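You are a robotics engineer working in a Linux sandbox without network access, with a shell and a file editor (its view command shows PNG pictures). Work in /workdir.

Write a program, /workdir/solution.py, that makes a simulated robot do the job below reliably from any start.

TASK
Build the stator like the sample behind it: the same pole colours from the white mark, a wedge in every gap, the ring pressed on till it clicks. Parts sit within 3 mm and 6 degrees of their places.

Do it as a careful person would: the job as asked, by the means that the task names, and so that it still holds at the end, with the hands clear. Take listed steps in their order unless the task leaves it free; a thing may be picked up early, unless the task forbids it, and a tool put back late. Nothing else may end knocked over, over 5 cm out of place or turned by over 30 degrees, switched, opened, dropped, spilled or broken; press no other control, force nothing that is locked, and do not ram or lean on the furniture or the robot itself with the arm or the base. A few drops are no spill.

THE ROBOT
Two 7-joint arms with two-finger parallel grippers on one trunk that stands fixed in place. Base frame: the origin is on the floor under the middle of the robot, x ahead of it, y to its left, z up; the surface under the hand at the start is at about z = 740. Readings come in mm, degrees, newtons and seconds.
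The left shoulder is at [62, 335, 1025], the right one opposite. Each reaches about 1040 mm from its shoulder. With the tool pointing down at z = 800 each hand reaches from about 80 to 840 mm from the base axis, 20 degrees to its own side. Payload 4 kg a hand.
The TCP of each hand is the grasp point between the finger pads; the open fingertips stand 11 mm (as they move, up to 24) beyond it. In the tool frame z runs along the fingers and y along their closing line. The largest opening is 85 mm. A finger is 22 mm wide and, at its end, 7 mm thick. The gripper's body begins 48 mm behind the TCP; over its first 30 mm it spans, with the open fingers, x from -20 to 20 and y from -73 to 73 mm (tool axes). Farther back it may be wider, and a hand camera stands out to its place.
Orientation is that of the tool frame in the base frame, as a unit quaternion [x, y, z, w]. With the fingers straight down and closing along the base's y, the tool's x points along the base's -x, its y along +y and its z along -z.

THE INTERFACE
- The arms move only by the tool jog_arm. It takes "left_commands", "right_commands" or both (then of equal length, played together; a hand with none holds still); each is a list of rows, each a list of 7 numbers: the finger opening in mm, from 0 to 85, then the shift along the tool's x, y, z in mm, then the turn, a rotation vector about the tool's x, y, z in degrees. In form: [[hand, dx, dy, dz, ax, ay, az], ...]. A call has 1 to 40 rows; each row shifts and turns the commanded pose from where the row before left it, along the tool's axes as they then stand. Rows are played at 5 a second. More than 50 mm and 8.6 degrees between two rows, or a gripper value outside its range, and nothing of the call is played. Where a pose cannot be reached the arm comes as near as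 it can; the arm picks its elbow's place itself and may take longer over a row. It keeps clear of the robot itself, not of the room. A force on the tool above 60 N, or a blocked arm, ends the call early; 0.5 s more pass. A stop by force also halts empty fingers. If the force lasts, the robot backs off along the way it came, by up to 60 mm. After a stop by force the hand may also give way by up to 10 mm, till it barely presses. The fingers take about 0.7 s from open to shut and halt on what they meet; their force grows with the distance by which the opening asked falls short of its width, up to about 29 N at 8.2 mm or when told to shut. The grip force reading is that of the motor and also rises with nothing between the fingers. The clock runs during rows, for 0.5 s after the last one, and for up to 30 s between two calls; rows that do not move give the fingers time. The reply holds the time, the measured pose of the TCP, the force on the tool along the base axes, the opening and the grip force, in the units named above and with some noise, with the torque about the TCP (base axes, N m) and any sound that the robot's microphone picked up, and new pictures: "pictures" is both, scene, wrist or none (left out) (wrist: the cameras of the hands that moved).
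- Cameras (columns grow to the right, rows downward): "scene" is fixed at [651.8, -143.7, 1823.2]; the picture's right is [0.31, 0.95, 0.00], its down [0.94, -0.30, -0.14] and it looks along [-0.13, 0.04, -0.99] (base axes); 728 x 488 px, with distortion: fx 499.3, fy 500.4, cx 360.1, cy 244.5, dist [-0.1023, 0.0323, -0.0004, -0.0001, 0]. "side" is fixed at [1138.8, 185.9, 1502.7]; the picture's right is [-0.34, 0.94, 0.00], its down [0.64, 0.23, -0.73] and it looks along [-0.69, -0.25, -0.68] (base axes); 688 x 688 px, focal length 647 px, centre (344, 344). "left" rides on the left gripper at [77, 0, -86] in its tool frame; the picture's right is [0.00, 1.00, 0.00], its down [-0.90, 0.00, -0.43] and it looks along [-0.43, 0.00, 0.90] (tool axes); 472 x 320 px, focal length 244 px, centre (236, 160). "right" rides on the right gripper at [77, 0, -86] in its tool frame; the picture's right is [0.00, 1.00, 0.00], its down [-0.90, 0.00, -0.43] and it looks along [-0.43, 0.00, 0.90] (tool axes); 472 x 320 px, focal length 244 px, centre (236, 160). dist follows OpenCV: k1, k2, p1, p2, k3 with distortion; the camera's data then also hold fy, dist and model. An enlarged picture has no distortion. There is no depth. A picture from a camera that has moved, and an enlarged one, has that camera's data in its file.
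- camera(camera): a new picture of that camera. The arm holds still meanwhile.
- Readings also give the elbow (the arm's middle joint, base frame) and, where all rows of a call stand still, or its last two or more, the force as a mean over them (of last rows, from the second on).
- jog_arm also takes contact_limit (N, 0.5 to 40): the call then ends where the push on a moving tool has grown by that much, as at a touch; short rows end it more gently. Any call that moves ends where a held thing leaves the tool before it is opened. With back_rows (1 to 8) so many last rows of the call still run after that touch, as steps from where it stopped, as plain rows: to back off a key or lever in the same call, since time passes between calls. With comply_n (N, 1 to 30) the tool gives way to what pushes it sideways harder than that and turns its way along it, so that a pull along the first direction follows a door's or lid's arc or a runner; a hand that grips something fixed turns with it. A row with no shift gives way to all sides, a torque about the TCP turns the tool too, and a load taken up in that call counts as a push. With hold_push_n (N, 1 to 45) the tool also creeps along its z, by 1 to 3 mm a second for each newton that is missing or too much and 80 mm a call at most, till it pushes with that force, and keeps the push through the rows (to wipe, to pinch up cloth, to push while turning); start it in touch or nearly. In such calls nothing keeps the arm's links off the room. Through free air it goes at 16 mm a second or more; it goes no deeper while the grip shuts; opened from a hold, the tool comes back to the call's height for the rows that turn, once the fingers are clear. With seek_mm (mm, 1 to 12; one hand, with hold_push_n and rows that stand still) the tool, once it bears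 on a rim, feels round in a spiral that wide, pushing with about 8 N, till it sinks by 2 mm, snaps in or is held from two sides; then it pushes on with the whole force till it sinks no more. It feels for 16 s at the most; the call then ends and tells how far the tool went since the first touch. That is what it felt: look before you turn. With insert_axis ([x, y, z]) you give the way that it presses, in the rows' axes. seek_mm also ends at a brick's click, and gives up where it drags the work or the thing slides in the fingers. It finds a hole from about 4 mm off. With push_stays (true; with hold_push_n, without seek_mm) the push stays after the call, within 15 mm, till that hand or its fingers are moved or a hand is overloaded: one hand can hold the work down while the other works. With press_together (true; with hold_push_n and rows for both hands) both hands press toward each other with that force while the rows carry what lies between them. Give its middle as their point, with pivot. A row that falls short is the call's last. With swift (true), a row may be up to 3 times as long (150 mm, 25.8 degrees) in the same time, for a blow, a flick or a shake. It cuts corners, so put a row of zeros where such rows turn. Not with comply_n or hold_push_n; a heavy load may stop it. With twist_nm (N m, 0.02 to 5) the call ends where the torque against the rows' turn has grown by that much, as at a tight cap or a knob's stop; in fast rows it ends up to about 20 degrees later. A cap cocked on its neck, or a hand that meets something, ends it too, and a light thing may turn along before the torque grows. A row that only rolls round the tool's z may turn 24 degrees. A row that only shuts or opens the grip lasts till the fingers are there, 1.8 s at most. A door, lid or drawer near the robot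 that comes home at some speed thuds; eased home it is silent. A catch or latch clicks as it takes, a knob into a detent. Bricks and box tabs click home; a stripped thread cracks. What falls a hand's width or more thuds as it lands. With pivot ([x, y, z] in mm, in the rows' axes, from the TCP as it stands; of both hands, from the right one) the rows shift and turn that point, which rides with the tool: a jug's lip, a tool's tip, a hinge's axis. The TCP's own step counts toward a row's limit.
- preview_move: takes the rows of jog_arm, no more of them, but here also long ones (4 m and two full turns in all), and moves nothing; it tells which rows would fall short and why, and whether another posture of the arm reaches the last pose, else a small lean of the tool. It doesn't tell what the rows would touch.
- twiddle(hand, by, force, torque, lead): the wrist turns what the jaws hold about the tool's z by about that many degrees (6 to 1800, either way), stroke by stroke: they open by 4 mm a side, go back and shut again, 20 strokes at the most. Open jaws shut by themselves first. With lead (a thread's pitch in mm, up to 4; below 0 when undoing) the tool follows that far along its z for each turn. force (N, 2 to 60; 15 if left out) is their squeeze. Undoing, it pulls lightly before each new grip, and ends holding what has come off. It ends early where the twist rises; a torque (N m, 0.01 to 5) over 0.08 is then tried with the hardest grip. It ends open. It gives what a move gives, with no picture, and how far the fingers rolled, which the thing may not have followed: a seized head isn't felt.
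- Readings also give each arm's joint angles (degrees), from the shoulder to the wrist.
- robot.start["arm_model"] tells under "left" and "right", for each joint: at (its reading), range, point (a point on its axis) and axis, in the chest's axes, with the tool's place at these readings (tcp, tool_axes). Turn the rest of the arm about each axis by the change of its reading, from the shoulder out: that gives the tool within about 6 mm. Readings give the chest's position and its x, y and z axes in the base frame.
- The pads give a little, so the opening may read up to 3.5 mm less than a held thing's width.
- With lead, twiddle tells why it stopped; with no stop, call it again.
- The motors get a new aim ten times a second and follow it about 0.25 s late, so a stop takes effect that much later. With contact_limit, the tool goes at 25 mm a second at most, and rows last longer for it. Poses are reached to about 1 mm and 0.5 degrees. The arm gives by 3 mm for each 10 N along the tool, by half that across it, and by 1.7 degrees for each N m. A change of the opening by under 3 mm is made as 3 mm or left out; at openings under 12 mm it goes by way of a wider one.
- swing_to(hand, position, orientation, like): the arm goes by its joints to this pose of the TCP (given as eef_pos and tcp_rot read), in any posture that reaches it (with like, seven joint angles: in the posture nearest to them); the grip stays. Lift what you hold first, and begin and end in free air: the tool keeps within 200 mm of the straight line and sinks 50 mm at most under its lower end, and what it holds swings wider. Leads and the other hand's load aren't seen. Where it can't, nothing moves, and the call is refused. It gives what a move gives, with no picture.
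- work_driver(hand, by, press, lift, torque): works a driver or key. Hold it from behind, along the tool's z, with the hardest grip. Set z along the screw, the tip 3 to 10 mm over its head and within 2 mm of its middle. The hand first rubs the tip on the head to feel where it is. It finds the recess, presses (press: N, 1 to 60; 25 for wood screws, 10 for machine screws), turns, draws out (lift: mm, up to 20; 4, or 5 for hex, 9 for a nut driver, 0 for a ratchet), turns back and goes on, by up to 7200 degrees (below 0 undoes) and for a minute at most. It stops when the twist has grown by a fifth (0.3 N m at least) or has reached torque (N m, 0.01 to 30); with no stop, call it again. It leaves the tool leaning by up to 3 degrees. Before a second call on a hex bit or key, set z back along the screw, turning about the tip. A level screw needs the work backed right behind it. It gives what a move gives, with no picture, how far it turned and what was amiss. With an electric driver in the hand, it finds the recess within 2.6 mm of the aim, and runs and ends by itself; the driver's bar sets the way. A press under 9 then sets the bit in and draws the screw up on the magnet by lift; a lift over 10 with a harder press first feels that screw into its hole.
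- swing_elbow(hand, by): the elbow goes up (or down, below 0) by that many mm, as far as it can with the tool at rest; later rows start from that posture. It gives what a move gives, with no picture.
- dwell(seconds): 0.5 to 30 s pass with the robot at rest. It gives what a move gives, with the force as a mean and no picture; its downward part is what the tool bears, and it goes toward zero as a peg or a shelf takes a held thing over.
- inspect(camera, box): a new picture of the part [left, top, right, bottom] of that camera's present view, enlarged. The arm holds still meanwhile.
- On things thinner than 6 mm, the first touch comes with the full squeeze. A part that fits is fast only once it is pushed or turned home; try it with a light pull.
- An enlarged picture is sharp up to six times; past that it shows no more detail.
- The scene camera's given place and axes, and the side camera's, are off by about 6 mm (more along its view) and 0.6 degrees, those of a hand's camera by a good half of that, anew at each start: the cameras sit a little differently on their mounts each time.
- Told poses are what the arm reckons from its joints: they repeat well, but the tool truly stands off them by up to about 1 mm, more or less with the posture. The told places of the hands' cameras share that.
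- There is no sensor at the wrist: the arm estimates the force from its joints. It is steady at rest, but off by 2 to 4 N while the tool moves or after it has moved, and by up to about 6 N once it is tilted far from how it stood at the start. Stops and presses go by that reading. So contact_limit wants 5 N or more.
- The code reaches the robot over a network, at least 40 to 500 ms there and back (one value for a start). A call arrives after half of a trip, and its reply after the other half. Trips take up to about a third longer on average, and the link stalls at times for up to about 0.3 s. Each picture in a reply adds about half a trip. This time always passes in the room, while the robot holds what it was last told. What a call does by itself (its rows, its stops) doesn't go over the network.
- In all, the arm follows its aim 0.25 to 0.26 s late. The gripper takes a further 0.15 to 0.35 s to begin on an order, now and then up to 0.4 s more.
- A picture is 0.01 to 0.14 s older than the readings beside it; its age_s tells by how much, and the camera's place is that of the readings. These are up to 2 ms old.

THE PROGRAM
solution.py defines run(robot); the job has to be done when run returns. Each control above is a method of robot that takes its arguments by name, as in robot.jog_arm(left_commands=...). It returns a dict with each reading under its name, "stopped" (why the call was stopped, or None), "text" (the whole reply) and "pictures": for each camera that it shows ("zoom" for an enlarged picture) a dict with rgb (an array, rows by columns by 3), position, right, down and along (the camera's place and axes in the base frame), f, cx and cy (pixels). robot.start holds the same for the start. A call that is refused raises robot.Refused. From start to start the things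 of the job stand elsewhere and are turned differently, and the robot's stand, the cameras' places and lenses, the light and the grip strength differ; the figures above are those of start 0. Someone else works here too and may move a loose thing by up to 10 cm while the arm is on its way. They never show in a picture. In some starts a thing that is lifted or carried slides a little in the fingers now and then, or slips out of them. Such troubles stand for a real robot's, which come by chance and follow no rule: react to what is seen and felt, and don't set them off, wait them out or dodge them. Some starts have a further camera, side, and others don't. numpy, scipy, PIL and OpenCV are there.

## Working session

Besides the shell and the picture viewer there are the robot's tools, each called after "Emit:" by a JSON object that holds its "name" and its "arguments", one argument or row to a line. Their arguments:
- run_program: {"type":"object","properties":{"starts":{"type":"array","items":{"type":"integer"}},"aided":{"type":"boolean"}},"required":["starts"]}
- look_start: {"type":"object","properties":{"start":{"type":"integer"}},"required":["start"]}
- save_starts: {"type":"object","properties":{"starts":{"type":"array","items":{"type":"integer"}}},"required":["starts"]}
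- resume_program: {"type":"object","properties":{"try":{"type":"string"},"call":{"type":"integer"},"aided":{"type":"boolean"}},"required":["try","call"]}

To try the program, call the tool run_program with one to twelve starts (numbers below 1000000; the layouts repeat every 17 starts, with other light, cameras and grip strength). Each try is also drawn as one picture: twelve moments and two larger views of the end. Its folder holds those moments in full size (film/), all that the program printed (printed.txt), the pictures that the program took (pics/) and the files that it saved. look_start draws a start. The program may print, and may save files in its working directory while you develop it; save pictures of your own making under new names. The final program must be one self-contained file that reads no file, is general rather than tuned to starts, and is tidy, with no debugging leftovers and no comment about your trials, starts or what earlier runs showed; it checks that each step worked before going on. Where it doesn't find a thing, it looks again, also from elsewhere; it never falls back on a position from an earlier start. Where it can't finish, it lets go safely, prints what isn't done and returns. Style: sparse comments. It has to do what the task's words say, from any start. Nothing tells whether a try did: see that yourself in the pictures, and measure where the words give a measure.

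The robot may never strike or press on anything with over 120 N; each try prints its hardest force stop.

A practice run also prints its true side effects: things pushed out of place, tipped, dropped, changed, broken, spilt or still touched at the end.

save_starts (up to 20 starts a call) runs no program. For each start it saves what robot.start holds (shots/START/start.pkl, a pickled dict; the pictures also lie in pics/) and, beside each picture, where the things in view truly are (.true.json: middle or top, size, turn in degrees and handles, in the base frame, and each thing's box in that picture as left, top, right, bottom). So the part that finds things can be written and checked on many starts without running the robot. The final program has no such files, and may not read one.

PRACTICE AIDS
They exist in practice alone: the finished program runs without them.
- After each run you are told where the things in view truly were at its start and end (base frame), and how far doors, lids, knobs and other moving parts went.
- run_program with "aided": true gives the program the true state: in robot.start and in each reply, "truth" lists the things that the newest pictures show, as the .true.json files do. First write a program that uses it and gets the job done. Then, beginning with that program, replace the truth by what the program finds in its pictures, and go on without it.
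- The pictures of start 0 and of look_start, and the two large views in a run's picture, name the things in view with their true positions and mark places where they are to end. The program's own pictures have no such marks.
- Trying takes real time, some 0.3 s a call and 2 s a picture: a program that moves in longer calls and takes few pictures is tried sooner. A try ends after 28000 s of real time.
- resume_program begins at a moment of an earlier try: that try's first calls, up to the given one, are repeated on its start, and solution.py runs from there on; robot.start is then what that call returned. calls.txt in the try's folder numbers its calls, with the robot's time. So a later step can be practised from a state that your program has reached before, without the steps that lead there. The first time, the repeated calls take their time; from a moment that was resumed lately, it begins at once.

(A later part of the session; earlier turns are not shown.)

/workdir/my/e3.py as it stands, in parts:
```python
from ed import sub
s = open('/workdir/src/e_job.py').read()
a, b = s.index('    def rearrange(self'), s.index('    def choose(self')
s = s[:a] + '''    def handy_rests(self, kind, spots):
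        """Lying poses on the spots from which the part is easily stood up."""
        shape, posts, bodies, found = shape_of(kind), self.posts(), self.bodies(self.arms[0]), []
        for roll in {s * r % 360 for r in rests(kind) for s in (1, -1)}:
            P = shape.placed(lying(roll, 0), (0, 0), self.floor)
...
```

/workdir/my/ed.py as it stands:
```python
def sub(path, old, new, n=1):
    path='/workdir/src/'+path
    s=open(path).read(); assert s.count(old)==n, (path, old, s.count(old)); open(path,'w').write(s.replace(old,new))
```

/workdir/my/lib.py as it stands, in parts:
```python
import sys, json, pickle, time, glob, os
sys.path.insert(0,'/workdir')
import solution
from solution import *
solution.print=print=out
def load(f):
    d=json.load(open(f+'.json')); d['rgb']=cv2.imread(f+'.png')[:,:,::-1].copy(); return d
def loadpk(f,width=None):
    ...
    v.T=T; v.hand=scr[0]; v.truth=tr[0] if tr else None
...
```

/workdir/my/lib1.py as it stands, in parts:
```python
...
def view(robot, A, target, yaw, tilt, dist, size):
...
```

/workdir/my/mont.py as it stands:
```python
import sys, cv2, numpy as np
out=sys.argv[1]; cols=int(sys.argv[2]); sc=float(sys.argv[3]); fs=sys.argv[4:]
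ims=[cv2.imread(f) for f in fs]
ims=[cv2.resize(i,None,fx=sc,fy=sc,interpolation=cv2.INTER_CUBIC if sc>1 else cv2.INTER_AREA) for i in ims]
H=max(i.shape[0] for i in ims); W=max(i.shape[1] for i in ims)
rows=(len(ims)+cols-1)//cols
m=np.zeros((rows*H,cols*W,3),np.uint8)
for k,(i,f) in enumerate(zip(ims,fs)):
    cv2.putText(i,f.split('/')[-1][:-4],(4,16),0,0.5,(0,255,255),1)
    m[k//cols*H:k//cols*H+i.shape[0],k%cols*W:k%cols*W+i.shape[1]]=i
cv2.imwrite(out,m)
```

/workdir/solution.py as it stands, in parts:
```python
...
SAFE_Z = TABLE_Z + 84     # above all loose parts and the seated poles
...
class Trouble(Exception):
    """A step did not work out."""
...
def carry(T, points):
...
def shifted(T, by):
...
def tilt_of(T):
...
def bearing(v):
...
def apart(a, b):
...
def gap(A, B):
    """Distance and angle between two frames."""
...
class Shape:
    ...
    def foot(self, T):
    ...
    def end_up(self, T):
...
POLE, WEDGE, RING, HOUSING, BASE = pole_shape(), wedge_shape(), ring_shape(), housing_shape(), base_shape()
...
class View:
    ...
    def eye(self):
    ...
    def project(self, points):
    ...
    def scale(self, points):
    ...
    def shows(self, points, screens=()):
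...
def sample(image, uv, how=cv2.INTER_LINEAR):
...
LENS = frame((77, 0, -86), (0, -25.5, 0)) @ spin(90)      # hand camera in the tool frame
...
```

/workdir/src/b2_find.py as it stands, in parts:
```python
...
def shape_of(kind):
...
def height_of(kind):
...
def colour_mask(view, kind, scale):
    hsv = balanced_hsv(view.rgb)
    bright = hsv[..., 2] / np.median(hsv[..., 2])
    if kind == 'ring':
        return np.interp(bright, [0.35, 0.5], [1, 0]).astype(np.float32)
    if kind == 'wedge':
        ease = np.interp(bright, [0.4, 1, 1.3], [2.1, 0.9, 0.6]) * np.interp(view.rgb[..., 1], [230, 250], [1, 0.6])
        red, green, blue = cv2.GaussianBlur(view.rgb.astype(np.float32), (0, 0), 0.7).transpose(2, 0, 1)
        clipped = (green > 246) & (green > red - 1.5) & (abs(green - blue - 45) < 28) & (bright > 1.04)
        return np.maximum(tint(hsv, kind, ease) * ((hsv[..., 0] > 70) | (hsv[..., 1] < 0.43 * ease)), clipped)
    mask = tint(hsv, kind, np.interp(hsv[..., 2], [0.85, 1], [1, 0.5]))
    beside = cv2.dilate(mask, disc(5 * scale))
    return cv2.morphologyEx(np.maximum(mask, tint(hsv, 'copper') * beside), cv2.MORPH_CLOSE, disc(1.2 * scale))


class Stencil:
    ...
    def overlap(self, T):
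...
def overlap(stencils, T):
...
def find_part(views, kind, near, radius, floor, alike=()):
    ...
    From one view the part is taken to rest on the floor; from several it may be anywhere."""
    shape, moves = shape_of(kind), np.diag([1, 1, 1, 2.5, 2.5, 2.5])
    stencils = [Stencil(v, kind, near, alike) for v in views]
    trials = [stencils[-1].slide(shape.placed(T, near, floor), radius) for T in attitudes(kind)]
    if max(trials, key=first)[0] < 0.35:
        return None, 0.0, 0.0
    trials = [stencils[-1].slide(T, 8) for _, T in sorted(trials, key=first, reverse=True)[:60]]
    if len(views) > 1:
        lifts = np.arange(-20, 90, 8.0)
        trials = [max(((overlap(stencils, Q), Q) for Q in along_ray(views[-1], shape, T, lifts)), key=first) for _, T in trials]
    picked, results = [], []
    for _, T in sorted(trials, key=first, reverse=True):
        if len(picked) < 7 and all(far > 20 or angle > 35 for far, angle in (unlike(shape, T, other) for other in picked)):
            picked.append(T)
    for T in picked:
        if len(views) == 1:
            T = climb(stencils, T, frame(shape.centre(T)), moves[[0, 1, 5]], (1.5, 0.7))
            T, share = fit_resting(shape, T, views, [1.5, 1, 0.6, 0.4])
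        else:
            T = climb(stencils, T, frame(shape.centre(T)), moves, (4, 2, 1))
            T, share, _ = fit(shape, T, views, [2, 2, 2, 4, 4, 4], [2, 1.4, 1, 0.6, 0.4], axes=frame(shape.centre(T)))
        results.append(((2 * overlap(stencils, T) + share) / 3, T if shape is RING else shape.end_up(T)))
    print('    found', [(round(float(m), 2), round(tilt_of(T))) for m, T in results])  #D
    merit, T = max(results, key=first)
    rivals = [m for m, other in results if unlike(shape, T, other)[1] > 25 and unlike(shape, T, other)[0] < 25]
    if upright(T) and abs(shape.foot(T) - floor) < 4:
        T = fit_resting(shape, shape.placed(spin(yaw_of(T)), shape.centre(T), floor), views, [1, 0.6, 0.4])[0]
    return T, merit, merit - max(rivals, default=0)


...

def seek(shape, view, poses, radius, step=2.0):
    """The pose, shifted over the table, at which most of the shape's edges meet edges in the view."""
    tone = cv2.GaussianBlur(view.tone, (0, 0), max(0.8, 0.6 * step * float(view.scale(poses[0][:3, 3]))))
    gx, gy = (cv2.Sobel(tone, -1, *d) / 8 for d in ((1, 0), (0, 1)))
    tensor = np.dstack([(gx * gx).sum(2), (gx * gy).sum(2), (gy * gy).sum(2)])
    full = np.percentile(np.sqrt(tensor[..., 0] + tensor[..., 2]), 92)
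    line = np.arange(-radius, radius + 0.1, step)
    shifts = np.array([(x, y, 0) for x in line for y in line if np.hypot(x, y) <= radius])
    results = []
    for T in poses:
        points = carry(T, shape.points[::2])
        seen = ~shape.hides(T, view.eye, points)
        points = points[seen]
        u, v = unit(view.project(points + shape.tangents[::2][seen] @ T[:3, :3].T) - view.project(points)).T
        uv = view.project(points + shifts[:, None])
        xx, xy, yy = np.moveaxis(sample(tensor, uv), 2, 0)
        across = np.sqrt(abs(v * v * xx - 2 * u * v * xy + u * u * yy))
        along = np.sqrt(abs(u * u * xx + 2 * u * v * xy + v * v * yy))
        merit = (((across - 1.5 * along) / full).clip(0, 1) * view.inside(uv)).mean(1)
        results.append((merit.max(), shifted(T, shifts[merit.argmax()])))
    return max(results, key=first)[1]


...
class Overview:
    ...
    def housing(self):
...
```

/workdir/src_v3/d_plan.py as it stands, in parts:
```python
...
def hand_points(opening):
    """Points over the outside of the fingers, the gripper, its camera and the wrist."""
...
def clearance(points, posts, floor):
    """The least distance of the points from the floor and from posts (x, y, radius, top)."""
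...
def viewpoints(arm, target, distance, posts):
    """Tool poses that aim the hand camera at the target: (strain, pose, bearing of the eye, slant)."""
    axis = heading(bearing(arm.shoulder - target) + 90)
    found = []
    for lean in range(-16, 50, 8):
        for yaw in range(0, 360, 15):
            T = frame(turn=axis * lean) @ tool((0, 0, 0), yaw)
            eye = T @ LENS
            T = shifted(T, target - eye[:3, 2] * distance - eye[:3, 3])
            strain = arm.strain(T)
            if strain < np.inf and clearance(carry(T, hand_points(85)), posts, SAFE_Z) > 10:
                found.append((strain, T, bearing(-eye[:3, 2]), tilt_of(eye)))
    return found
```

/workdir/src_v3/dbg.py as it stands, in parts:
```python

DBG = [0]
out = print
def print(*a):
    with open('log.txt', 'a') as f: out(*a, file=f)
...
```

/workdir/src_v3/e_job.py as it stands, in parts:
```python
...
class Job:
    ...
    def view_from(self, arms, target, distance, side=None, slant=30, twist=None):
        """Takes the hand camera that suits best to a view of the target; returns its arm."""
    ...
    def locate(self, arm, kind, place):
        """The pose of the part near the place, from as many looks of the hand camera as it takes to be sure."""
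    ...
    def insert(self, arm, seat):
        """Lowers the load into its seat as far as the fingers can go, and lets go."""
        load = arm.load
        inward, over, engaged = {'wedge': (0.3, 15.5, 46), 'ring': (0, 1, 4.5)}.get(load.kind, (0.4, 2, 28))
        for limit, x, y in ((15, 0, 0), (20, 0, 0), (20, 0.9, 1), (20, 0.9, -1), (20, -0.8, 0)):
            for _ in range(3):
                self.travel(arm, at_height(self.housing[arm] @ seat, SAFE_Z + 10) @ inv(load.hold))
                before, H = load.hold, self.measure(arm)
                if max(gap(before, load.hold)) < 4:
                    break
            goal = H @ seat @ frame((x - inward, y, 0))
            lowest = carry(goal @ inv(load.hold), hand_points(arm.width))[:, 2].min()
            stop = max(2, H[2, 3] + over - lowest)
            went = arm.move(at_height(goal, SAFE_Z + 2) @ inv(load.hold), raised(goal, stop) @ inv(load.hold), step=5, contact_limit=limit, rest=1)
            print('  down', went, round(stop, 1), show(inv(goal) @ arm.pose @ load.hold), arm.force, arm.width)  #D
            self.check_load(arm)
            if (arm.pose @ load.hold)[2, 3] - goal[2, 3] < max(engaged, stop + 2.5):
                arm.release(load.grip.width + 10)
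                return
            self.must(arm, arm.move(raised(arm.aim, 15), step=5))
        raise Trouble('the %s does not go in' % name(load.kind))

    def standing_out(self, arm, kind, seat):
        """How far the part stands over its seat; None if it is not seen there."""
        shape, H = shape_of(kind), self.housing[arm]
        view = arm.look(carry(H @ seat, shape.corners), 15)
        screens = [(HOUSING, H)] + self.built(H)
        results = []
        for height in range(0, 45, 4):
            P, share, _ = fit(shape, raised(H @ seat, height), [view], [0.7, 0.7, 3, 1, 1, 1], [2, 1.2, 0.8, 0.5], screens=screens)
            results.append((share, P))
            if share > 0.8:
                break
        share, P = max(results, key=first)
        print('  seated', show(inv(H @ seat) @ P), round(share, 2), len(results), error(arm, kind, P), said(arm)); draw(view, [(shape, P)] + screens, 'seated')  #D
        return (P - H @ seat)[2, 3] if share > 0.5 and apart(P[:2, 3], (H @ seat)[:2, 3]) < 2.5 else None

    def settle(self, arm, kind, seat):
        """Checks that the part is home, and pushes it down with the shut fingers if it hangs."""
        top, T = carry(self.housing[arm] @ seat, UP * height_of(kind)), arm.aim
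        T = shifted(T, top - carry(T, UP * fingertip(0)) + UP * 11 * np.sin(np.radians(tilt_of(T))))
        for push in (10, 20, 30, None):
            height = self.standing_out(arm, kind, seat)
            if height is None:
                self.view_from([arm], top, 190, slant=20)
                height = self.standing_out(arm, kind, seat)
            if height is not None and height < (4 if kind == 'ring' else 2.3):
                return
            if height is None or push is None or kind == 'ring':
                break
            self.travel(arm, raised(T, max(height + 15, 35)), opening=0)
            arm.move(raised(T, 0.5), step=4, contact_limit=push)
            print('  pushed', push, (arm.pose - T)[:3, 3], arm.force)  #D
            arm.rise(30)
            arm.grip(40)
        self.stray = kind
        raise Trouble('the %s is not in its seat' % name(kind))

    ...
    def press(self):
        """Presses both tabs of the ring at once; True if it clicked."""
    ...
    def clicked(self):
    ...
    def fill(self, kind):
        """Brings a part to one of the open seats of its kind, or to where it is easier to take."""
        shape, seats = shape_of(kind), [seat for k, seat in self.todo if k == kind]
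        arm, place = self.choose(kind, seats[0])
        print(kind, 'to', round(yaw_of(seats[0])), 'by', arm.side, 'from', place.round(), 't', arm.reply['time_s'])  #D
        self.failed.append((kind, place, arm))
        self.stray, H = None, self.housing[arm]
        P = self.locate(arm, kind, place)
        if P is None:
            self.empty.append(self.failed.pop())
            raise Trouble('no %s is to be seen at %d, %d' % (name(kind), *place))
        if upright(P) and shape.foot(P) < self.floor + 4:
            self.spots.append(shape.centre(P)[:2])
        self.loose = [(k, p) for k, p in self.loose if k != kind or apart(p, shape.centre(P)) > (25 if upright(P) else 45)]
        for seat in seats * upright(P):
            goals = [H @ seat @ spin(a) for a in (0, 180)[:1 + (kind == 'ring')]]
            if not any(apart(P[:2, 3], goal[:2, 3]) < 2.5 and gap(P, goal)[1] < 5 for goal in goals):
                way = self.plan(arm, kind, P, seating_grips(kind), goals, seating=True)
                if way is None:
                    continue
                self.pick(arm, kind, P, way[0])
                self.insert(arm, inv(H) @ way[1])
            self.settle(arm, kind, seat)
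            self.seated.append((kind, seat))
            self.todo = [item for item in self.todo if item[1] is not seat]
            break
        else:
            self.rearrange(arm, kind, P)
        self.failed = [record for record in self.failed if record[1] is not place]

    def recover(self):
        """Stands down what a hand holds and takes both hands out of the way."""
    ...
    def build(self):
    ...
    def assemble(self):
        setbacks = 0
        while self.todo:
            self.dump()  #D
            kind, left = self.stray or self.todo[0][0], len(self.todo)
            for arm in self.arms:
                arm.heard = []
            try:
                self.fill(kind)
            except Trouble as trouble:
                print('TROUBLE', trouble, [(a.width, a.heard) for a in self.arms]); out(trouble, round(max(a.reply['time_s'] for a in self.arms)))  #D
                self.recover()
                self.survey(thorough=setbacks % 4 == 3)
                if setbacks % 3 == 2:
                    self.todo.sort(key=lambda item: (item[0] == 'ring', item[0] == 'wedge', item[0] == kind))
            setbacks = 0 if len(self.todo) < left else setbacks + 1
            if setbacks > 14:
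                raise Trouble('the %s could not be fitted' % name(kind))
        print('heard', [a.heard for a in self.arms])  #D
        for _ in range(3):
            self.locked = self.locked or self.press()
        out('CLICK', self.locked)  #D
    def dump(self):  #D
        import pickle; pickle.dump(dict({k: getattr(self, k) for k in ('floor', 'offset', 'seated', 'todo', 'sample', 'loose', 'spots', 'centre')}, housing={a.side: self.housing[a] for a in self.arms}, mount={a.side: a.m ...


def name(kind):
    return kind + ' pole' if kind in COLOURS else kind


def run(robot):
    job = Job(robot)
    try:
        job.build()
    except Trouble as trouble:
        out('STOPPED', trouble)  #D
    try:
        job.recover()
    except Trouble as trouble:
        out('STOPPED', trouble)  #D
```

View /workdir/my/m1.jpg

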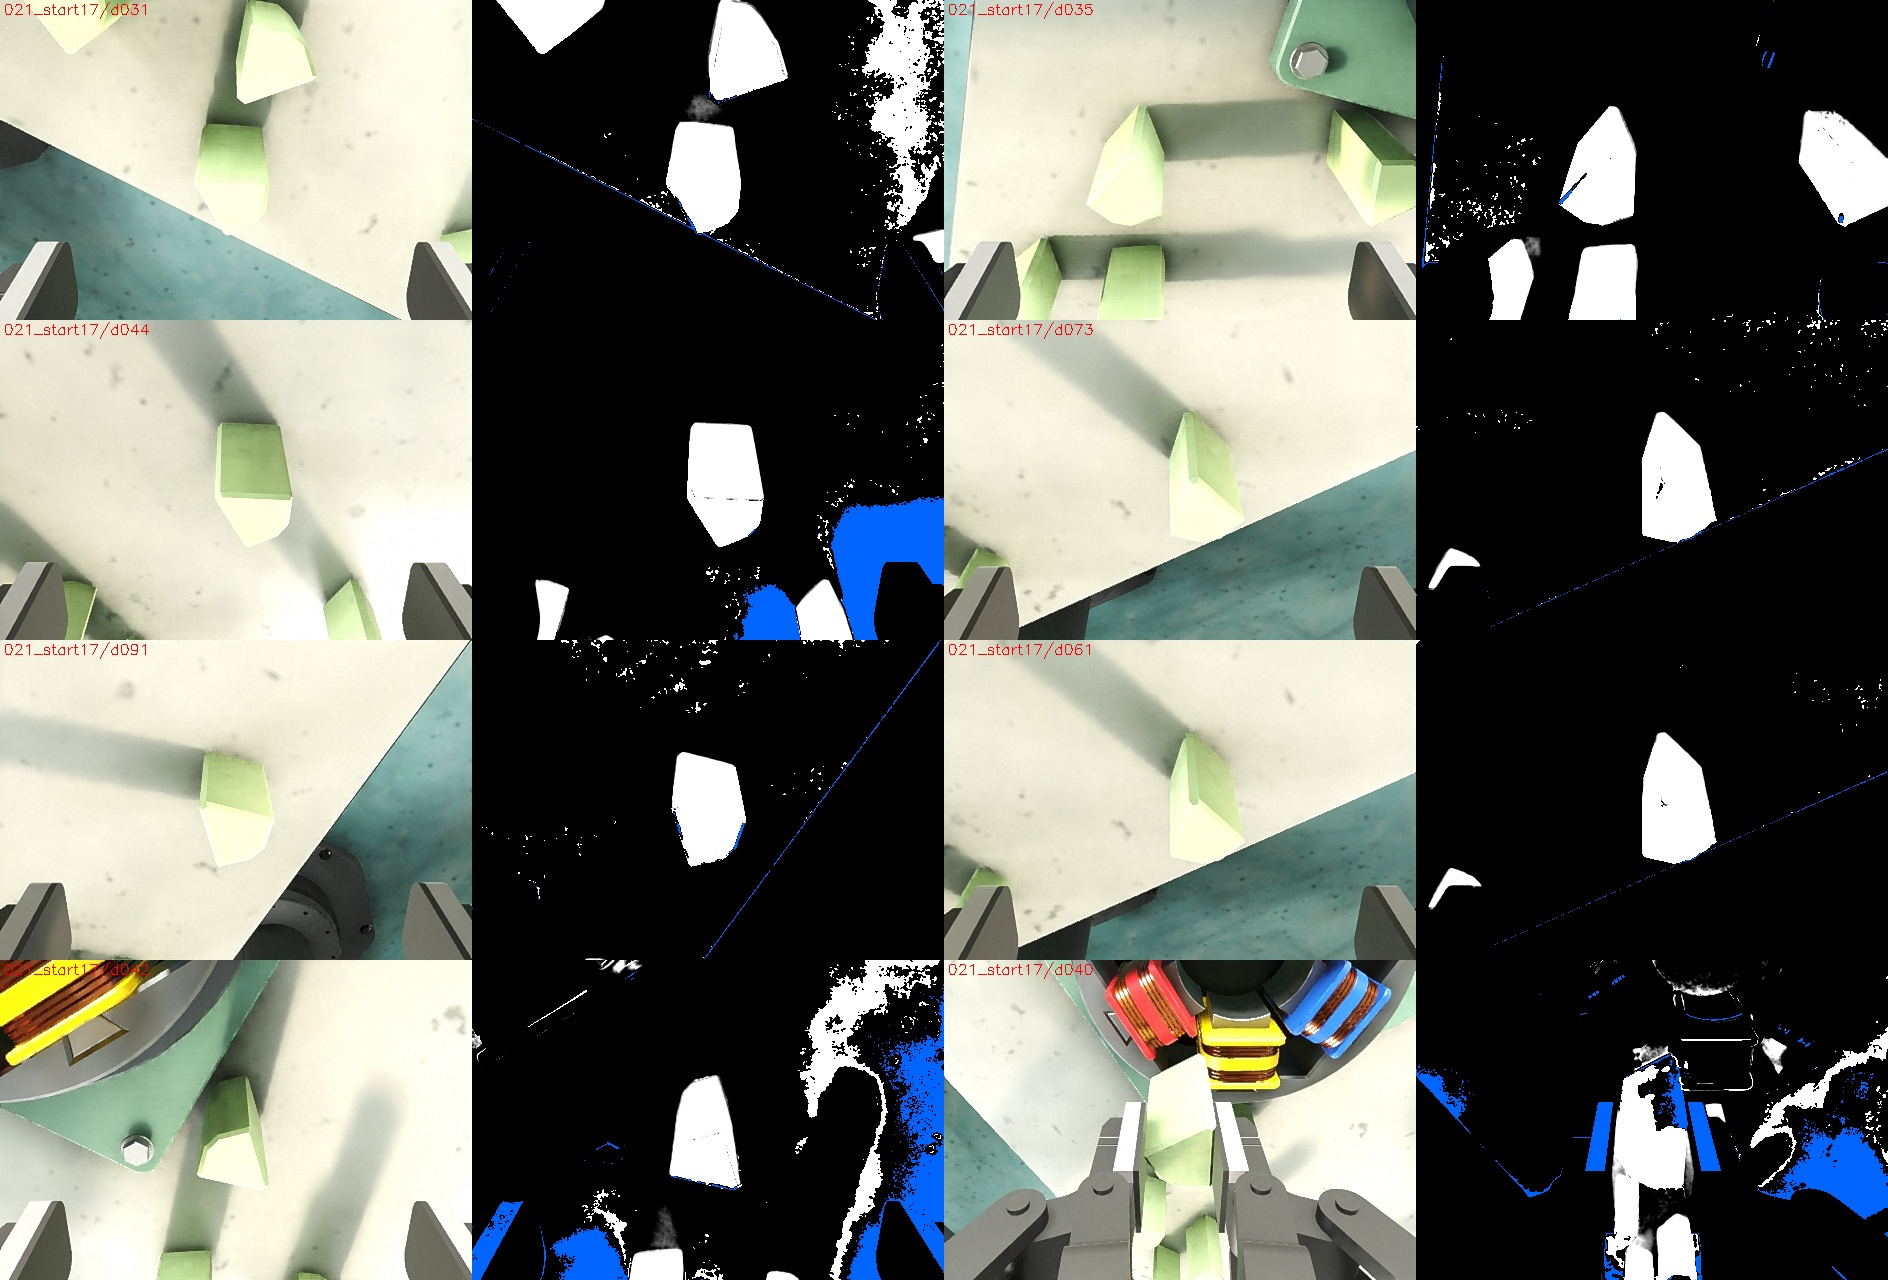

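```bash
cd /workdir && sed -i 's/(abs(green - blue - 45) < 28)/(abs(green - blue - 45) < 26)/' src/b2_find.py && for s in 3 5 15 6 11 7 16; do echo == $s; sed -n '/^wedge to/,$p' runs/021_start$s/log.txt | grep -A1 -E "^  (seated|pushed)" | grep -v '^--' | paste - - | grep -v "^ *->" | cut -c1-120,150-260 | sed 's/\[.stopped.*\]//' | head -12; done
```

```text
== 3
  seated [-0.13, 0.21, 0.24, -0.38, -0.25, -0.0] 0.99 1 ERR [-0.4, 1.0, 0.3] -0 tilt 0 []	      -> 41 seated
  seated [-0.08, 0.13, 0.33, -0.2, -0.18, 0.01] 0.99 1 ERR [-0.2, 0.5, 0.3] -0 tilt 0 []	      -> 45 seated
  seated [0.18, 0.06, -0.42, -0.1, 0.4, 0.2] 0.97 1 ERR [-0.6, -0.1, -0.5] -1 tilt 0 []	      -> 49 seated
  seated [0.07, -0.03, 0.16, 0.07, 0.18, -0.06] 0.99 1 ERR [-0.6, -0.4, 0.1] -0 tilt 0 []	      -> 53 seated
  seated [-0.08, 0.1, 0.46, -0.13, -0.13, -0.06] 0.85 1 ERR [0.7, 0.4, 0.5] 1 tilt 0 []	      -> 57 seated
  seated [-0.07, 0.06, 1.13, -0.11, -0.13, -0.04] 0.95 1 ERR [-0.6, 0.7, 1.3] -0 tilt 0 []	      -> 61 seated
  seated [-0.03, 0.02, 2.03, -0.09, -0.3, 0.36] 0.86 1 ERR [-0.2, -0.0, 0.8] 0 tilt 0 []	      -> 65 seated
== 5
  seated [0.05, -0.03, 0.4, -0.01, -0.02, 0.09] 1.0 1 ERR [-0.4, 0.6, 1.2] 0 tilt 0 []	      -> 56 seated
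  seated [-0.02, 0.18, 0.28, -0.33, -0.01, -0.02] 0.96 1 ERR [0.5, 0.0, 1.1] 1 tilt 0 []	      -> 61 seated
  seated [0.02, 0.06, 0.09, -0.13, 0.07, -0.05] 0.96 1 ERR [0.6, 1.1, 0.9] 1 tilt 0 []	      -> 65 seated
  seated [0.02, -0.13, 0.81, 0.24, 0.08, 0.01] 1.0 1 ERR [0.4, 1.4, 1.7] 0 tilt 0 []	      -> 70 seated
  seated [0.17, -0.14, 0.12, 0.21, 0.36, -0.09] 0.98 1 ERR [-0.1, 0.6, 1.0] 0 tilt 0 []	      -> 74 seated
  seated [0.09, -0.27, 3.7, 0.53, 0.18, 0.08] 0.9 2 ERR [-1.5, 1.7, 4.6] -1 tilt 0 []	      -> 79 seated
  pushed 10 [ 0.75079411  0.04213729 13.03022802] [ 2.  -0.5  1. ]	  seated [-0.07, -0.2, 0.62, 0.38, -0.15, 0.05] 0.8 1t 0 []
== 15
  seated [-0.04, 0.1, 3.3, -0.23, -0.06, 0.08] 0.8 2 ERR [0.5, -1.8, 4.5] -1 tilt 0 []	      -> 41 seated
  pushed 10 [-0.035228    1.05220387 12.9468295 ] [-0.7  0.2  2.1]	  seated [-0.22, -0.21, 3.52, 0.4, -0.4, 0.05] 0.83 2 0 []
  seated [-0.14, -0.25, 0.8, 0.43, -0.3, 0.07] 0.93 1 ERR [0.4, -1.1, 2.0] -1 tilt 0 []	      -> 43 seated
  seated [-0.03, -0.16, 1.14, 0.26, -0.06, -0.12] 0.99 1 ERR [0.6, -1.2, 2.4] 1 tilt 0 []	      -> 47 seated
  seated [0.0, 0.04, 0.39, -0.08, 0.02, -0.02] 0.99 1 ERR [0.2, -1.2, 1.7] 0 tilt 0 []	      -> 51 seated
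  seated [0.08, 0.14, 0.63, -0.25, 0.19, 0.05] 0.99 1 ERR [1.0, -0.4, 1.9] 0 tilt 0 []	      -> 55 seated
  seated [-0.19, 0.2, -0.07, -0.3, -0.38, -0.07] 1.0 1 ERR [1.1, -0.4, 1.2] 1 tilt 0 []	      -> 59 seated
  seated [-0.02, -0.15, 2.7, 0.17, -0.08, 0.15] 0.78 12 ERR [0.3, -1.9, 3.9] 0 tilt 0 []	      -> 63 seated
  pushed 10 [-6.15511592e-01  8.96814289e-03  1.29001170e+01] [-1.8  0.8  3.8]	  seated [0.01, -0.09, 0.41, 0.07, -0.1, 1.7] 0 tilt 0 []
== 6
  seated [0.06, -0.06, 0.44, 0.13, 0.08, -0.14] 0.98 1 ERR [1.2, 0.5, 0.2] 1 tilt 0 []	      -> 33 seated
  seated [0.03, 0.25, 3.22, -0.5, 0.08, 0.05] 0.97 2 ERR [1.4, -1.3, 3.0] 0 tilt 0 []	      -> 39 seated
  pushed 10 [-0.27553174 -0.09588878 13.84950638] [ 0.8 -0.5  0.6]	  seated [0.0, 0.26, 3.12, -0.5, 0.0, 0.02] 0.97 2 ER]
  seated [0.02, 0.27, 3.05, -0.54, 0.06, 0.04] 0.96 2 ERR [1.4, -1.3, 2.8] 0 tilt 0 []	      -> 41 seated
  pushed 30 [-0.17553174 -0.59588878 13.74950638] [-5.9 -4.3 23.2]	  seated [0.05, 0.29, 2.67, -0.57, 0.11, 0.02] 0.97 20 []
== 11
  seated [0.05, -0.01, 1.28, -0.12, 0.13, 0.18] 0.95 1 ERR [0.7, 0.4, 1.9] -0 tilt 0 []	      -> 45 seated
  seated [-0.13, 0.06, 3.04, -0.08, -0.15, -0.04] 0.89 2 ERR [1.6, 1.3, 3.7] 0 tilt 0 []	      -> 49 seated
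  pushed 10 [ 0.2541984   0.99281703 12.95932742] [ 2.3 -0.7  1. ]	  seated [-0.18, -0.03, 6.1, 0.05, -0.26, 0.14] 0.79  0 []
  seated [-0.08, 0.06, 4.32, -0.09, -0.17, 0.09] 0.79 12 ERR [1.6, 1.2, 4.9] -0 tilt 0 []	      -> 51 seated
  pushed 30 [ 0.2541984   0.79281703 13.25932742] [-0.7 -2.3 17.1]	  seated [-0.04, 0.08, 4.72, -0.04, -0.13, -0.02] 0.8t 0 []
== 7
  seated [-0.13, 0.15, 0.55, -0.23, -0.29, 0.06] 0.99 1 ERR [-0.2, 0.2, 0.2] -1 tilt 0 []	      -> 43 seated
  seated [0.01, -0.0, 0.76, -0.03, 0.08, -0.01] 0.83 1 ERR [-0.2, -1.6, 0.4] -1 tilt 0 []	      -> 53 seated
  seated [0.11, -0.15, 0.2, 0.28, 0.25, 0.05] 0.97 1 ERR [0.3, -0.2, -0.3] -1 tilt 0 []	      -> 57 seated
  seated [0.11, 0.06, -0.12, -0.14, 0.24, -0.1] 1.0 1 ERR [-0.5, -0.0, -0.6] -0 tilt 0 []	      -> 61 seated
  seated [0.0, -0.03, 0.09, 0.06, 0.01, -0.01] 0.88 1 ERR [0.1, 0.6, -0.3] -0 tilt 0 []	      -> 65 seated
== 16
  seated [0.18, -0.13, 0.75, 0.15, 0.21, 0.1] 1.0 1 ERR [-0.5, -0.3, 1.3] 0 tilt 0 []	      -> 40 seated
  seated [0.01, -0.09, 0.31, 0.14, -0.11, 0.07] 0.96 1 ERR [0.2, -0.1, 0.9] 0 tilt 0 []	      -> 48 seated
  seated [-0.08, -0.14, 0.42, 0.23, -0.17, -0.08] 1.0 1 ERR [0.5, -0.4, 1.0] 1 tilt 0 []	      -> 53 seated
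  seated [0.04, 0.2, 0.29, -0.37, 0.12, 0.07] 0.99 1 ERR [0.6, -0.3, 0.9] -1 tilt 0 []	      -> 57 seated
  seated [-0.07, 0.08, 0.24, -0.13, -0.13, 0.01] 0.91 1 ERR [0.1, -0.0, 0.8] 0 tilt 0 []	      -> 61 seated
```

```bash
cd /workdir && python my/mont.py my/m1.jpg 3 0.62 runs/021_start6/d039_*.jpg runs/021_start11/d049_*.jpg runs/021_start11/d051_*.jpg runs/021_start15/d041_*.jpg runs/021_start5/d079_*.jpg runs/021_start5/d074_*.jpg; grep -B12 -- "-> 39 seated" runs/021_start6/log.txt | cut -c1-200
```

```text
  down False 32.0 [-0.17, -0.03, 63.29, 0.02, 0.07, -0.04] [-0.3 -0.1  0.9] 22.8
  predicted ERR [0.4, 0.4, -1.1] -3 tilt 0 319.7
    held [(0.79, 0.4, 0.9), (0.79, 1.2, 1.4), (0.71, 10.5, 7.0), (0.78, 2.0, 1.3), (0.79, 0.5, 1.1), (0.79, 0.5, 1.0), (0.79, 1.4, 1.1), (0.62, 20.4, 12.1), (0.76, 5.1, 5.0)]
  measure [0.28, -0.01, -0.29, -0.09, -0.65, -0.57] 0.79 H [-0.05, 0.06, -0.26, 0.01, -0.0, -0.01] 0.83 22.8 [ 0.3 -0.5 -2.4] ERR [0.4, 0.4, -1.4] -3 tilt 0
      -> 37 held
  down False 31.8 [0.16, -0.29, 63.16, -0.04, -0.06, 0.17] [ 0.8 -0.8  0.5] 22.8
  predicted ERR [0.1, 1.1, -1.0] -3 tilt 1 326.5
    held [(0.81, 0.4, 0.6)]
  measure [0.02, -0.26, -0.3, -0.26, -0.41, -0.26] 0.81 H [0.23, -0.22, -0.2, 0.01, -0.0, -0.01] 0.85 22.8 [ 0.4 -0.6 -0.5] ERR [-0.0, 1.3, -1.3] -3 tilt 1
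      -> 38 held
  down True 31.7 [-0.24, -0.68, 31.12, -0.14, -0.17, -0.09] [-1.8  0.9  0.4] 22.8
  seated [0.03, 0.25, 3.22, -0.5, 0.08, 0.05] 0.97 2 ERR [1.4, -1.3, 3.0] 0 tilt 0 []
      -> 39 seated
```

View /workdir/my/m1.jpg

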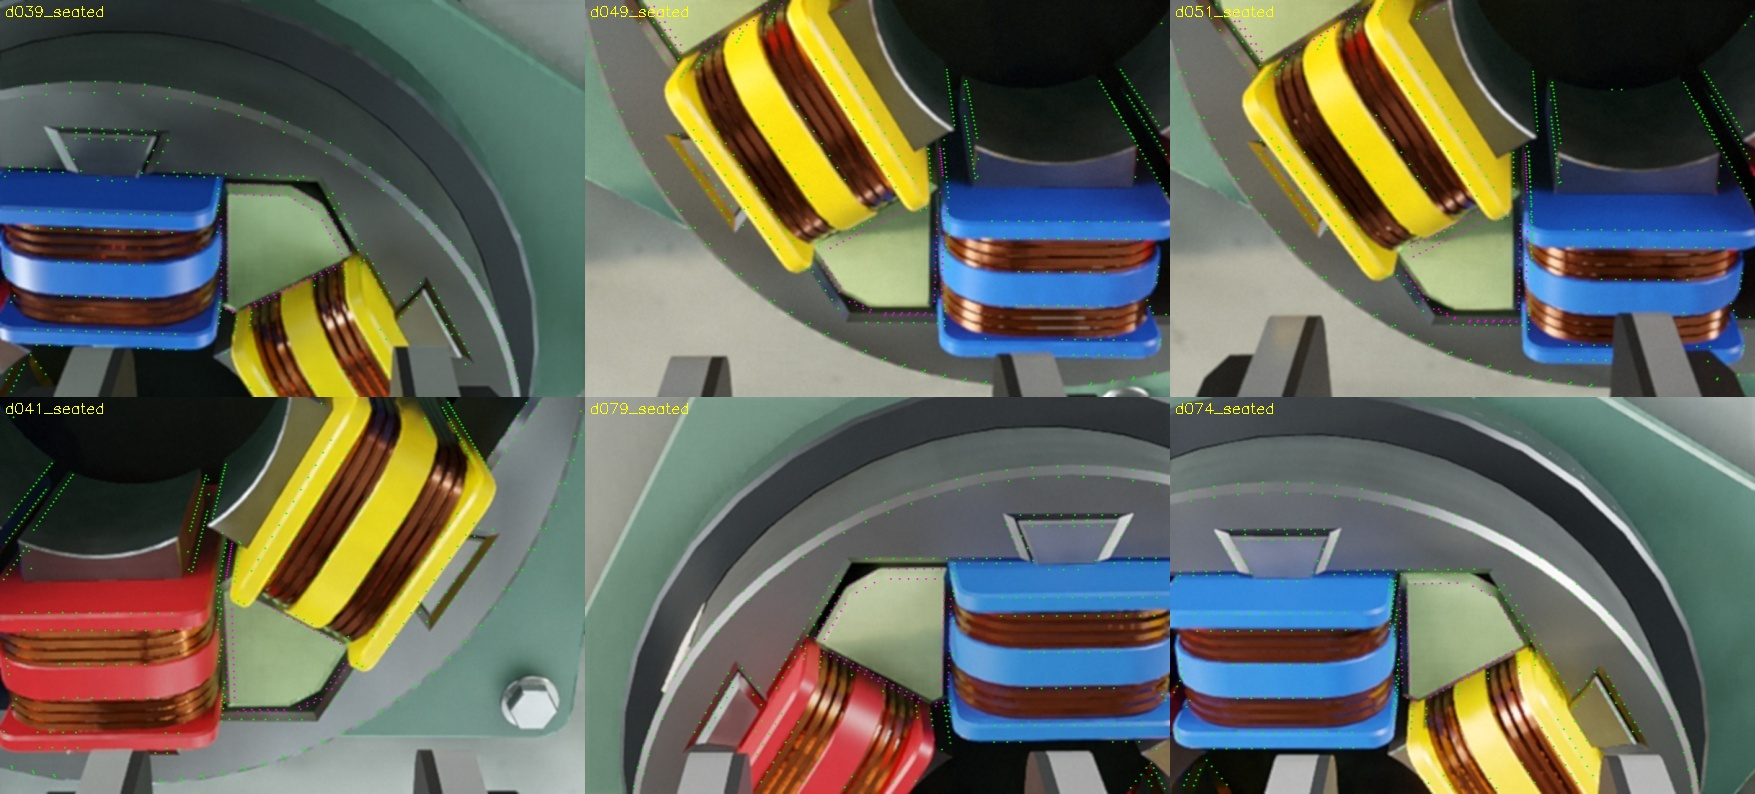

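```bash
cd /workdir && cat > my/e1.py <<'EOF'
from ed import sub
sub('d_plan.py',"""            eye = T @ LENS
            T = shifted(T, target - eye[:3, 2] * distance - eye[:3, 3])
            strain = arm.strain(T)
            if strain < np.inf and clearance(carry(T, hand_points(85)), posts, SAFE_Z) > 10:
                found.append((strain, T, bearing(-eye[:3, 2]), tilt_of(eye)))
    return found
""","""            eye = T @ LENS
            for extra in range(0, 100, 24):
                Q = shifted(T, target - eye[:3, 2] * (distance + extra) - eye[:3, 3])
                if (strain := arm.strain(Q)) < np.inf and clearance(carry(Q, hand_points(85)), posts, SAFE_Z) > 10:
                    found.append((strain + extra / 12, Q, bearing(-eye[:3, 2]), tilt_of(eye)))
                    break
    return found
""")
sub('b2_find.py',"lifts = np.arange(-20, 90, 8.0)","lifts = np.arange(-8, 90, 8.0)")
sub('b2_find.py',"""        results.append(((2 * overlap(stencils, T) + share) / 3, T if shape is RING else shape.end_up(T)))
""","""        sunk = max(0, floor - 3 - shape.foot(T))
        results.append(((2 * overlap(stencils, T) + share) / 3 - sunk / 50, T if shape is RING else shape.end_up(T)))
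""")
sub('b2_find.py',"""def seek(shape""","""def top_shows(view, kind, P, screens):
    \"\"\"Whether the part's colour is seen where its top should be.\"\"\"
    points = shape_of(kind).points
    points = carry(P, points[points[:, 2] > height_of(kind) - 1] * (0.6, 0.6, 1))
    points = points[view.shows(points, screens)]
    return len(points) > 5 and sample(colour_mask(view, kind, float(view.scale(P[:3, 3]))), view.project(points)).mean() > 0.4


def seek(shape""")
sub('e_job.py',"""        return (P - H @ seat)[2, 3] if share > 0.5 and apart(P[:2, 3], (H @ seat)[:2, 3]) < 2.5 else None
""","""        there = share > 0.5 and apart(P[:2, 3], (H @ seat)[:2, 3]) < 2.5 and (kind == 'ring' or top_shows(view, kind, P, screens))
        return (P - H @ seat)[2, 3] if there else None
""")
sub('e_job.py',"""            if height is not None and height < (4 if kind == 'ring' else 2.3):
                return
""","""            if height is not None and height < {'ring': 4, 'wedge': 9}.get(kind, 2.3):
                self.seated.append((kind, seat))
                self.todo = [item for item in self.todo if item[1] is not seat]
                return
""")
sub('e_job.py',"""            self.settle(arm, kind, seat)
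            self.seated.append((kind, seat))
            self.todo = [item for item in self.todo if item[1] is not seat]
            break
""","""            self.settle(arm, kind, seat)
            break
""")
sub('e_job.py',"""        self.stray, H = None, self.housing[arm]
        P = self.locate(arm, kind, place)
""","""        self.stray, H = None, self.housing[arm]
        if apart(place, H[:2, 3]) < 20:
            self.view_from([arm], H[:3, 3], 200, slant=12)
            for seat in seats:
                if self.standing_out(arm, kind, seat) is not None:
                    return self.settle(arm, kind, seat)
        P = self.locate(arm, kind, place)
""")
sub('e_job.py',"""        raise Trouble('the %s does not go in' % name(load.kind))
""","""        self.stray = load.kind
        self.todo.sort(key=lambda item: (stage(item[0]), gap(item[1], seat)[0] < 1))
        raise Trouble('the %s does not go in' % name(load.kind))
""")
sub('e_job.py',"""key=lambda item: (item[0] == 'ring', item[0] == 'wedge', item[0] == kind))""","""key=lambda item: (stage(item[0]), item[0] == kind))""")
sub('e_job.py',"""def name(kind):
""","""def stage(kind):
    return {'wedge': 1, 'ring': 2}.get(kind, 0)


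def name(kind):
""")
sub('e_job.py',"""; out(trouble, round(max(a.reply['time_s'] for a in self.arms)))  #D""","""; SAID.append('%d %s' % (max(a.reply['time_s'] for a in self.arms), str(trouble)[4:28]))  #D""")
sub('e_job.py',"""        for _ in range(3):
            self.locked = self.locked or self.press()
        out('CLICK', self.locked)  #D
""","""        for _ in range(3):
            try:
                self.locked = self.locked or self.press()
            except Trouble as trouble:
                print(trouble)
                self.recover()
        if not self.locked:
            raise Trouble('the ring did not click')
""")
sub('e_job.py',"""def run(robot):
    job = Job(robot)
    try:
        job.build()
    except Trouble as trouble:
        out('STOPPED', trouble)  #D
    try:
        job.recover()
    except Trouble as trouble:
        out('STOPPED', trouble)  #D""","""def run(robot):
    job = Job(robot)
    for step in (job.build, job.recover):
        try:
            step()
        except (Trouble, robot.Refused) as trouble:
            print('Stopped:', trouble)
            out('STOPPED', trouble)  #D
    print(job.report())
    out(job.report(), SAID[:7], len(SAID))  #D""")
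sub('e_job.py',"""    def dump(self):  #D""","""
    def report(self):
        if self.locked:
            return 'Done: poles and wedges are seated and the ring has clicked.'
        if self.todo is None:
            return 'Not done: no part is fitted.'
        return 'Not done: ' + ', '.join(['fitting a ' + name(kind) for kind, _ in self.todo] + ['locking the ring']) + '.'
    def dump(self):  #D""")
sub('dbg.py',"DBG = [0]\n","DBG = [0]\nSAID = []\n")
EOF
(cd my; python e1.py); ./build.sh; cat > my/t17.py <<'EOF'
from lib import *
import solution
solution.print=lambda *a:None
import re
n=0
for f in sorted(glob.glob('../runs/0[12][81]_*/d*_seated.pkl')):
    v,items=loadpk(f,35)
    if not v.truth: continue
    P=items[0]; H=items[1]
    tr=[t for t in v.truth['truth'] if apart(t['centre'],P[:2,3])<5 and t['centre'][2]<800 and ('pole' in t['name'] or 'wedge' in t['name'])]
    if not tr: continue
    kind=tr[0]['name'].replace('coil ','').replace(' pole','')
    screens=[(HOUSING,H)]+[(WEDGE if apart(T[:2,3],H[:2,3])>50 else POLE,T) for T in items[2:]]
    points = shape_of(kind).points
    points = carry(P, points[points[:, 2] > height_of(kind) - 1] * (0.6, 0.6, 1))
    n0=len(points); points = points[v.shows(points, screens)]
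    m=sample(colour_mask(v, kind, float(v.scale(P[:3, 3]))), v.project(points)).mean() if len(points) else -1
    n+=1
    if m<0.8 or len(points)<15: print(f[8:],kind,n0,len(points),round(m,2))
print(n)
EOF
cd my; python t17.py; for s in 5 7 15; do grep -n -E "TROUBLE|lost|set down|  plan|no plan" ../runs/021_start$s/log.txt | grep -A5 -E "TROUBLE|lost" | cut -c1-210 | head -24; echo; done
```

```text
018_start10/d023_seated.pkl yellow 92 92 0.8
018_start14/d042_seated.pkl wedge 44 44 0.45
018_start17/d008_seated.pkl blue 92 92 0.77
018_start17/d012_seated.pkl blue 92 92 0.49
021_start11/d045_seated.pkl wedge 44 44 0.35
021_start11/d162_seated.pkl wedge 44 13 1.0
021_start17/d008_seated.pkl blue 92 92 0.38
021_start5/d008_seated.pkl blue 92 92 0.69
021_start5/d032_seated.pkl yellow 92 92 0.69
187
50:   lost ['stopped in row 4 (left hand): the held thing left the tool; the commanded pose is now the measured one'] 0.0 [ 1.6 -5.6 95.3] 147.5 []
51:TROUBLE the red pole slipped out of the fingers [(0.0, []), (34.8, [])]
57:TROUBLE no red pole is to be seen at 604, -119 [(0.0, []), (85.1, [])]
64:  plan left 4.7 w 24.8 tilt 16 16 twist -33 133 goal [ 653. -121.  754.] 0
93:TROUBLE the red pole does not go in [(25.2, []), (85.1, [])]
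97:  set down [-0.09, 3.16, 4.32, 0.28, 0.19, -0.31] [-2.8 -2.6 10.6] 0.8
105:  plan right 0.0 w 24.8 tilt 0 0 twist 24 -63 goal [ 582. -160.  755.] 0
125:  no plan left 20 2 0
126:  plan left 0.1 w 36.1 tilt 0 0 twist 111 76 goal [508.  65. 741.] 0
133:  set down [-0.38, -0.58, 0.15, -0.15, -0.21, 0.06] [-0.1  0.4 -1.9] 0.77
--
195:   lost ['stopped in row 4 (left hand): the held thing left the tool; the commanded pose is now the measured one'] 0.0 [ -6.4 -15.4  96.4] 466.1 []
196:TROUBLE the red pole slipped out of the fingers [(0.0, []), (34.8, [])]
201:TROUBLE no red pole is to be seen at 604, -119 [(0.0, []), (85.1, [])]
212:  plan left 10.6 w 39.6 tilt 44 46 twist -49 -113 goal [632.  81. 741.] 0
219:  set down [-0.72, -0.27, 1.4, 0.27, -0.12, 0.21] [ 3.2 -0.9 -3.6] 0.88
225:  plan left 0.8 w 24.8 tilt 0 0 twist 129 -33 goal [ 559. -120.  754.] 0
240:  plan right 0.0 w 23.2 tilt 0 0 twist 48 25 goal [ 559. -146.  755.] 0
259:  plan right 0.0 w 23.2 tilt 0 0 twist 20 -91 goal [ 605. -173.  755.] 0
--
288:TROUBLE no wedge is to be seen at 370, -29 [(34.8, []), (85.1, [])]
294:  plan right 0.0 w 23.2 tilt 0 0 twist 90 24 goal [651. -92. 755.] 0
309:  plan right 0.0 w 23.2 tilt 0 0 twist -30 79 goal [605. -66. 755.] 0
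324:  plan right 0.0 w 23.2 tilt 0 0 twist -5 80 goal [558. -93. 755.] 0

45:   lost ['stopped in row 6 (left hand): the held thing left the tool; the commanded pose is now the measured one'] 0.0 [  9.7 -60.8  95.9] 119.7 []
46:TROUBLE the red pole slipped out of the fingers [(0.0, []), (85.3, [])]
52:TROUBLE no red pole is to be seen at 654, -19 [(0.0, []), (85.3, [])]
63:  plan left 10.3 w 36.1 tilt 44 46 twist -26 -124 goal [590. 227. 805.] 0
70:  set down [-0.06, -0.94, -0.6, 0.1, 0.08, 0.04] [ 1.   2.5 -3. ] 0.9
80:  plan left 2.7 w 24.8 tilt 16 16 twist 37 -57 goal [702. -20. 754.] 0
100:  plan left 6.0 w 24.8 tilt 0 0 twist 156 20 goal [631. -61. 754.] 0
120:  plan left 5.4 w 24.8 tilt 0 0 twist -154 12 goal [678.  20. 754.] 0
--
191:   lost ['stopped in row 4 (right hand): the held thing left the tool; the commanded pose is now the measured one'] 0.0 [ 8.9 19.8 95.9] 423.4 []
192:TROUBLE the wedge slipped out of the fingers [(34.9, []), (0.0, [])]
200:TROUBLE no wedge is to be seen at 654, -19 [(34.9, []), (84.8, [])]
206:TROUBLE no hand camera can be brought to look at 547, -343 [(34.9, []), (84.8, [])]
212:  plan right 0.0 w 23.2 tilt 0 0 twist -60 -99 goal [655. -74. 754.] 0
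233:  plan right 0.3 w 23.2 tilt 8 8 twist 93 -42 goal [701. -47. 754.] 0
248:  plan right 1.2 w 23.2 tilt 8 8 twist -83 21 goal [701.   7. 754.] 0
263:  plan right 0.3 w 23.2 tilt 8 8 twist -85 17 goal [655.  34. 754.] 0
277:TROUBLE no wedge is to be seen at 436, 317 [(85.3, []), (33.6, [])]
282:TROUBLE no wedge is to be seen at 441, 377 [(85.3, []), (33.6, [])]
287:TROUBLE no wedge is to be seen at 436, 259 [(85.3, []), (33.6, [])]
292:TROUBLE no wedge is to be seen at 438, 482 [(85.3, []), (33.6, [])]
297:TROUBLE no wedge is to be seen at 441, 199 [(85.3, []), (85.3, [])]
302:TROUBLE no wedge is to be seen at 438, 162 [(85.3, []), (85.3, [])]
308:TROUBLE no hand camera can be brought to look at 547, -343 [(85.3, []), (85.3, [])]

86:   lost ['stopped in row 4 (left hand): the held thing left the tool; the commanded pose is now the measured one'] 0.0 [ 0.6 -1.2 94.9] 224.7 []
87:TROUBLE the yellow pole slipped out of the fingers [(0.0, []), (34.7, [])]
92:TROUBLE no yellow pole is to be seen at 655, -70 [(0.0, []), (85.1, [])]
103:  plan left 0.8 w 24.8 tilt 8 8 twist 27 24 goal [ 631. -110.  754.] 0
119:  plan right 2.0 w 24.8 tilt 8 8 twist -107 -77 goal [679. -30. 755.] 0
140:  plan left 0.3 w 24.8 tilt 8 8 twist 17 -44 goal [608. -70. 754.] 0
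165:  plan right 0.0 w 23.2 tilt 0 0 twist 76 -38 goal [609. -98. 755.] 0
186:  plan right 0.0 w 23.2 tilt 0 0 twist -80 -94 goal [ 656. -124.  755.] 0
```

```bash
cd /workdir/my && python t16.py wedge 021_start11/d045 018_start14/d042 021_start6/d039 021_start15/d041; cp m1.jpg m2.jpg; python t16.py blue 021_start17/d008 018_start17/d012; python -c "
import cv2,numpy as np
cv2.imwrite('m1.jpg',np.vstack([cv2.imread('m2.jpg'),cv2.imread('m1.jpg')]))"; sed -n 50,105p ../runs/021_start5/log.txt | cut -c1-190 | grep -v -E "held|found|predicted|survey"
```

```text
TROUBLE the red pole slipped out of the fingers [(0.0, []), (34.8, [])]
red to 180 by right from [ 605. -119.] t 118.8
   off [-0.89, -0.45, 2.32, -0.14, -0.55, 0.13]
  locate red False 0.0 0.0 False
      -> 12 find
TROUBLE no red pole is to be seen at 604, -119 [(0.0, []), (85.1, [])]
red to 180 by left from [670. 173.] t 151.2
  locate red [669.38, 174.79, 740.71, -0.0, 0.0, -161.59] 0.84 0.2 ERR [2.4, -1.2, 0.7] 0 tilt 0
      -> 13 find
    tail 0.57
  plan left 4.7 w 24.8 tilt 16 16 twist -33 133 goal [ 653. -121.  754.] 0
  hover [668.25, 175.46, 740.58, -0.01, 0.01, -161.19] 0.88 0.85 ERR [1.3, -0.5, 0.6] 1 tilt 0
      -> 14 hover
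  grip True 25.2 [ 0.8 -2.6  3.2] [-0.2, 0.44, -0.45, -0.15, 0.0, -0.06] 182.0
  measure [0.1, 0.87, 0.29, -0.77, 0.27, -0.74] 0.91 H [-0.22, 0.21, 0.13, 0.01, -0.0, -0.06] 0.84 25.2 [ 1.8 -0.8 -3.7] ERR [0.2, 1.9, 1.9] -1 tilt 1
  down False 2 [0.36, 0.07, 39.57, -0.15, -0.24, -0.11] [-0.1 -0.1 -3.6] 25.2
  measure [-0.12, 0.13, 0.23, -0.28, 0.09, -0.28] 0.92 H [0.18, -0.0, -0.11, -0.0, -0.0, -0.08] 0.85 25.2 [ 0.3 -0.6 -4. ] ERR [-0.2, 1.6, 0.7] -0 tilt 1
  down False 2 [0.45, 1.1, 37.79, 0.2, 0.08, 0.1] [ 0.7  2.1 -2.8] 25.2
  measure [-0.05, 0.15, 0.02, 0.04, 0.0, 0.11] 0.93 H [0.35, 0.0, -0.09, -0.0, -0.0, -0.06] 0.86 25.2 [ 0.9 -0.9 -3.8] ERR [-0.9, 2.0, 1.4] -1 tilt 2
  down False 2 [-0.23, -0.58, 39.5, 0.08, 0.22, 0.01] [-1.2  1.1 -3.5] 25.2
  measure [0.06, 0.32, 0.23, 0.05, -0.05, 0.01] 0.91 H [0.13, 0.27, -0.14, 0.0, 0.0, -0.05] 0.86 25.2 [ 0.7 -1.6 -3.5] ERR [-0.2, 1.5, 1.3] -1 tilt 2
  down False 2 [-0.36, -0.03, 41.5, -0.11, 0.2, -0.32] [-1.2 -1.  -0.2] 25.2
  measure [0.05, 0.15, 0.03, -0.02, -0.06, -0.07] 0.91 H [0.18, -0.13, -0.16, -0.01, -0.0, -0.04] 0.89 25.2 [ 1.7 -0.8 -4.9] ERR [-1.1, 2.7, 1.5] -1 tilt 2
  down False 2 [1.24, 1.18, 38.32, 0.28, -0.32, 0.4] [ 0.3  1.6 -1.8] 25.2
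TROUBLE the red pole does not go in [(25.2, []), (85.1, [])]
  in hand [-0.18, -0.37, -0.48, 0.13, -0.02, -0.42] 0.8 25.2 ERR [2.0, -2.5, 4.0] -2 tilt 1
      -> 20 inhand
  set down [-0.09, 3.16, 4.32, 0.28, 0.19, -0.31] [-2.8 -2.6 10.6] 0.8
yellow to 60 by right from [520.  70.] t 164.5
   off [1.78, 1.7, -1.24, 0.05, 0.2, 0.26]
  locate yellow [517.58, 80.19, 740.76, -0.0, -0.01, -9.08] 0.76 0.18 ERR [-0.4, 1.2, 0.8] -0 tilt 0
      -> 21 find
    tail 0.98
  plan right 0.0 w 24.8 tilt 0 0 twist 24 -63 goal [ 582. -160.  755.] 0
```

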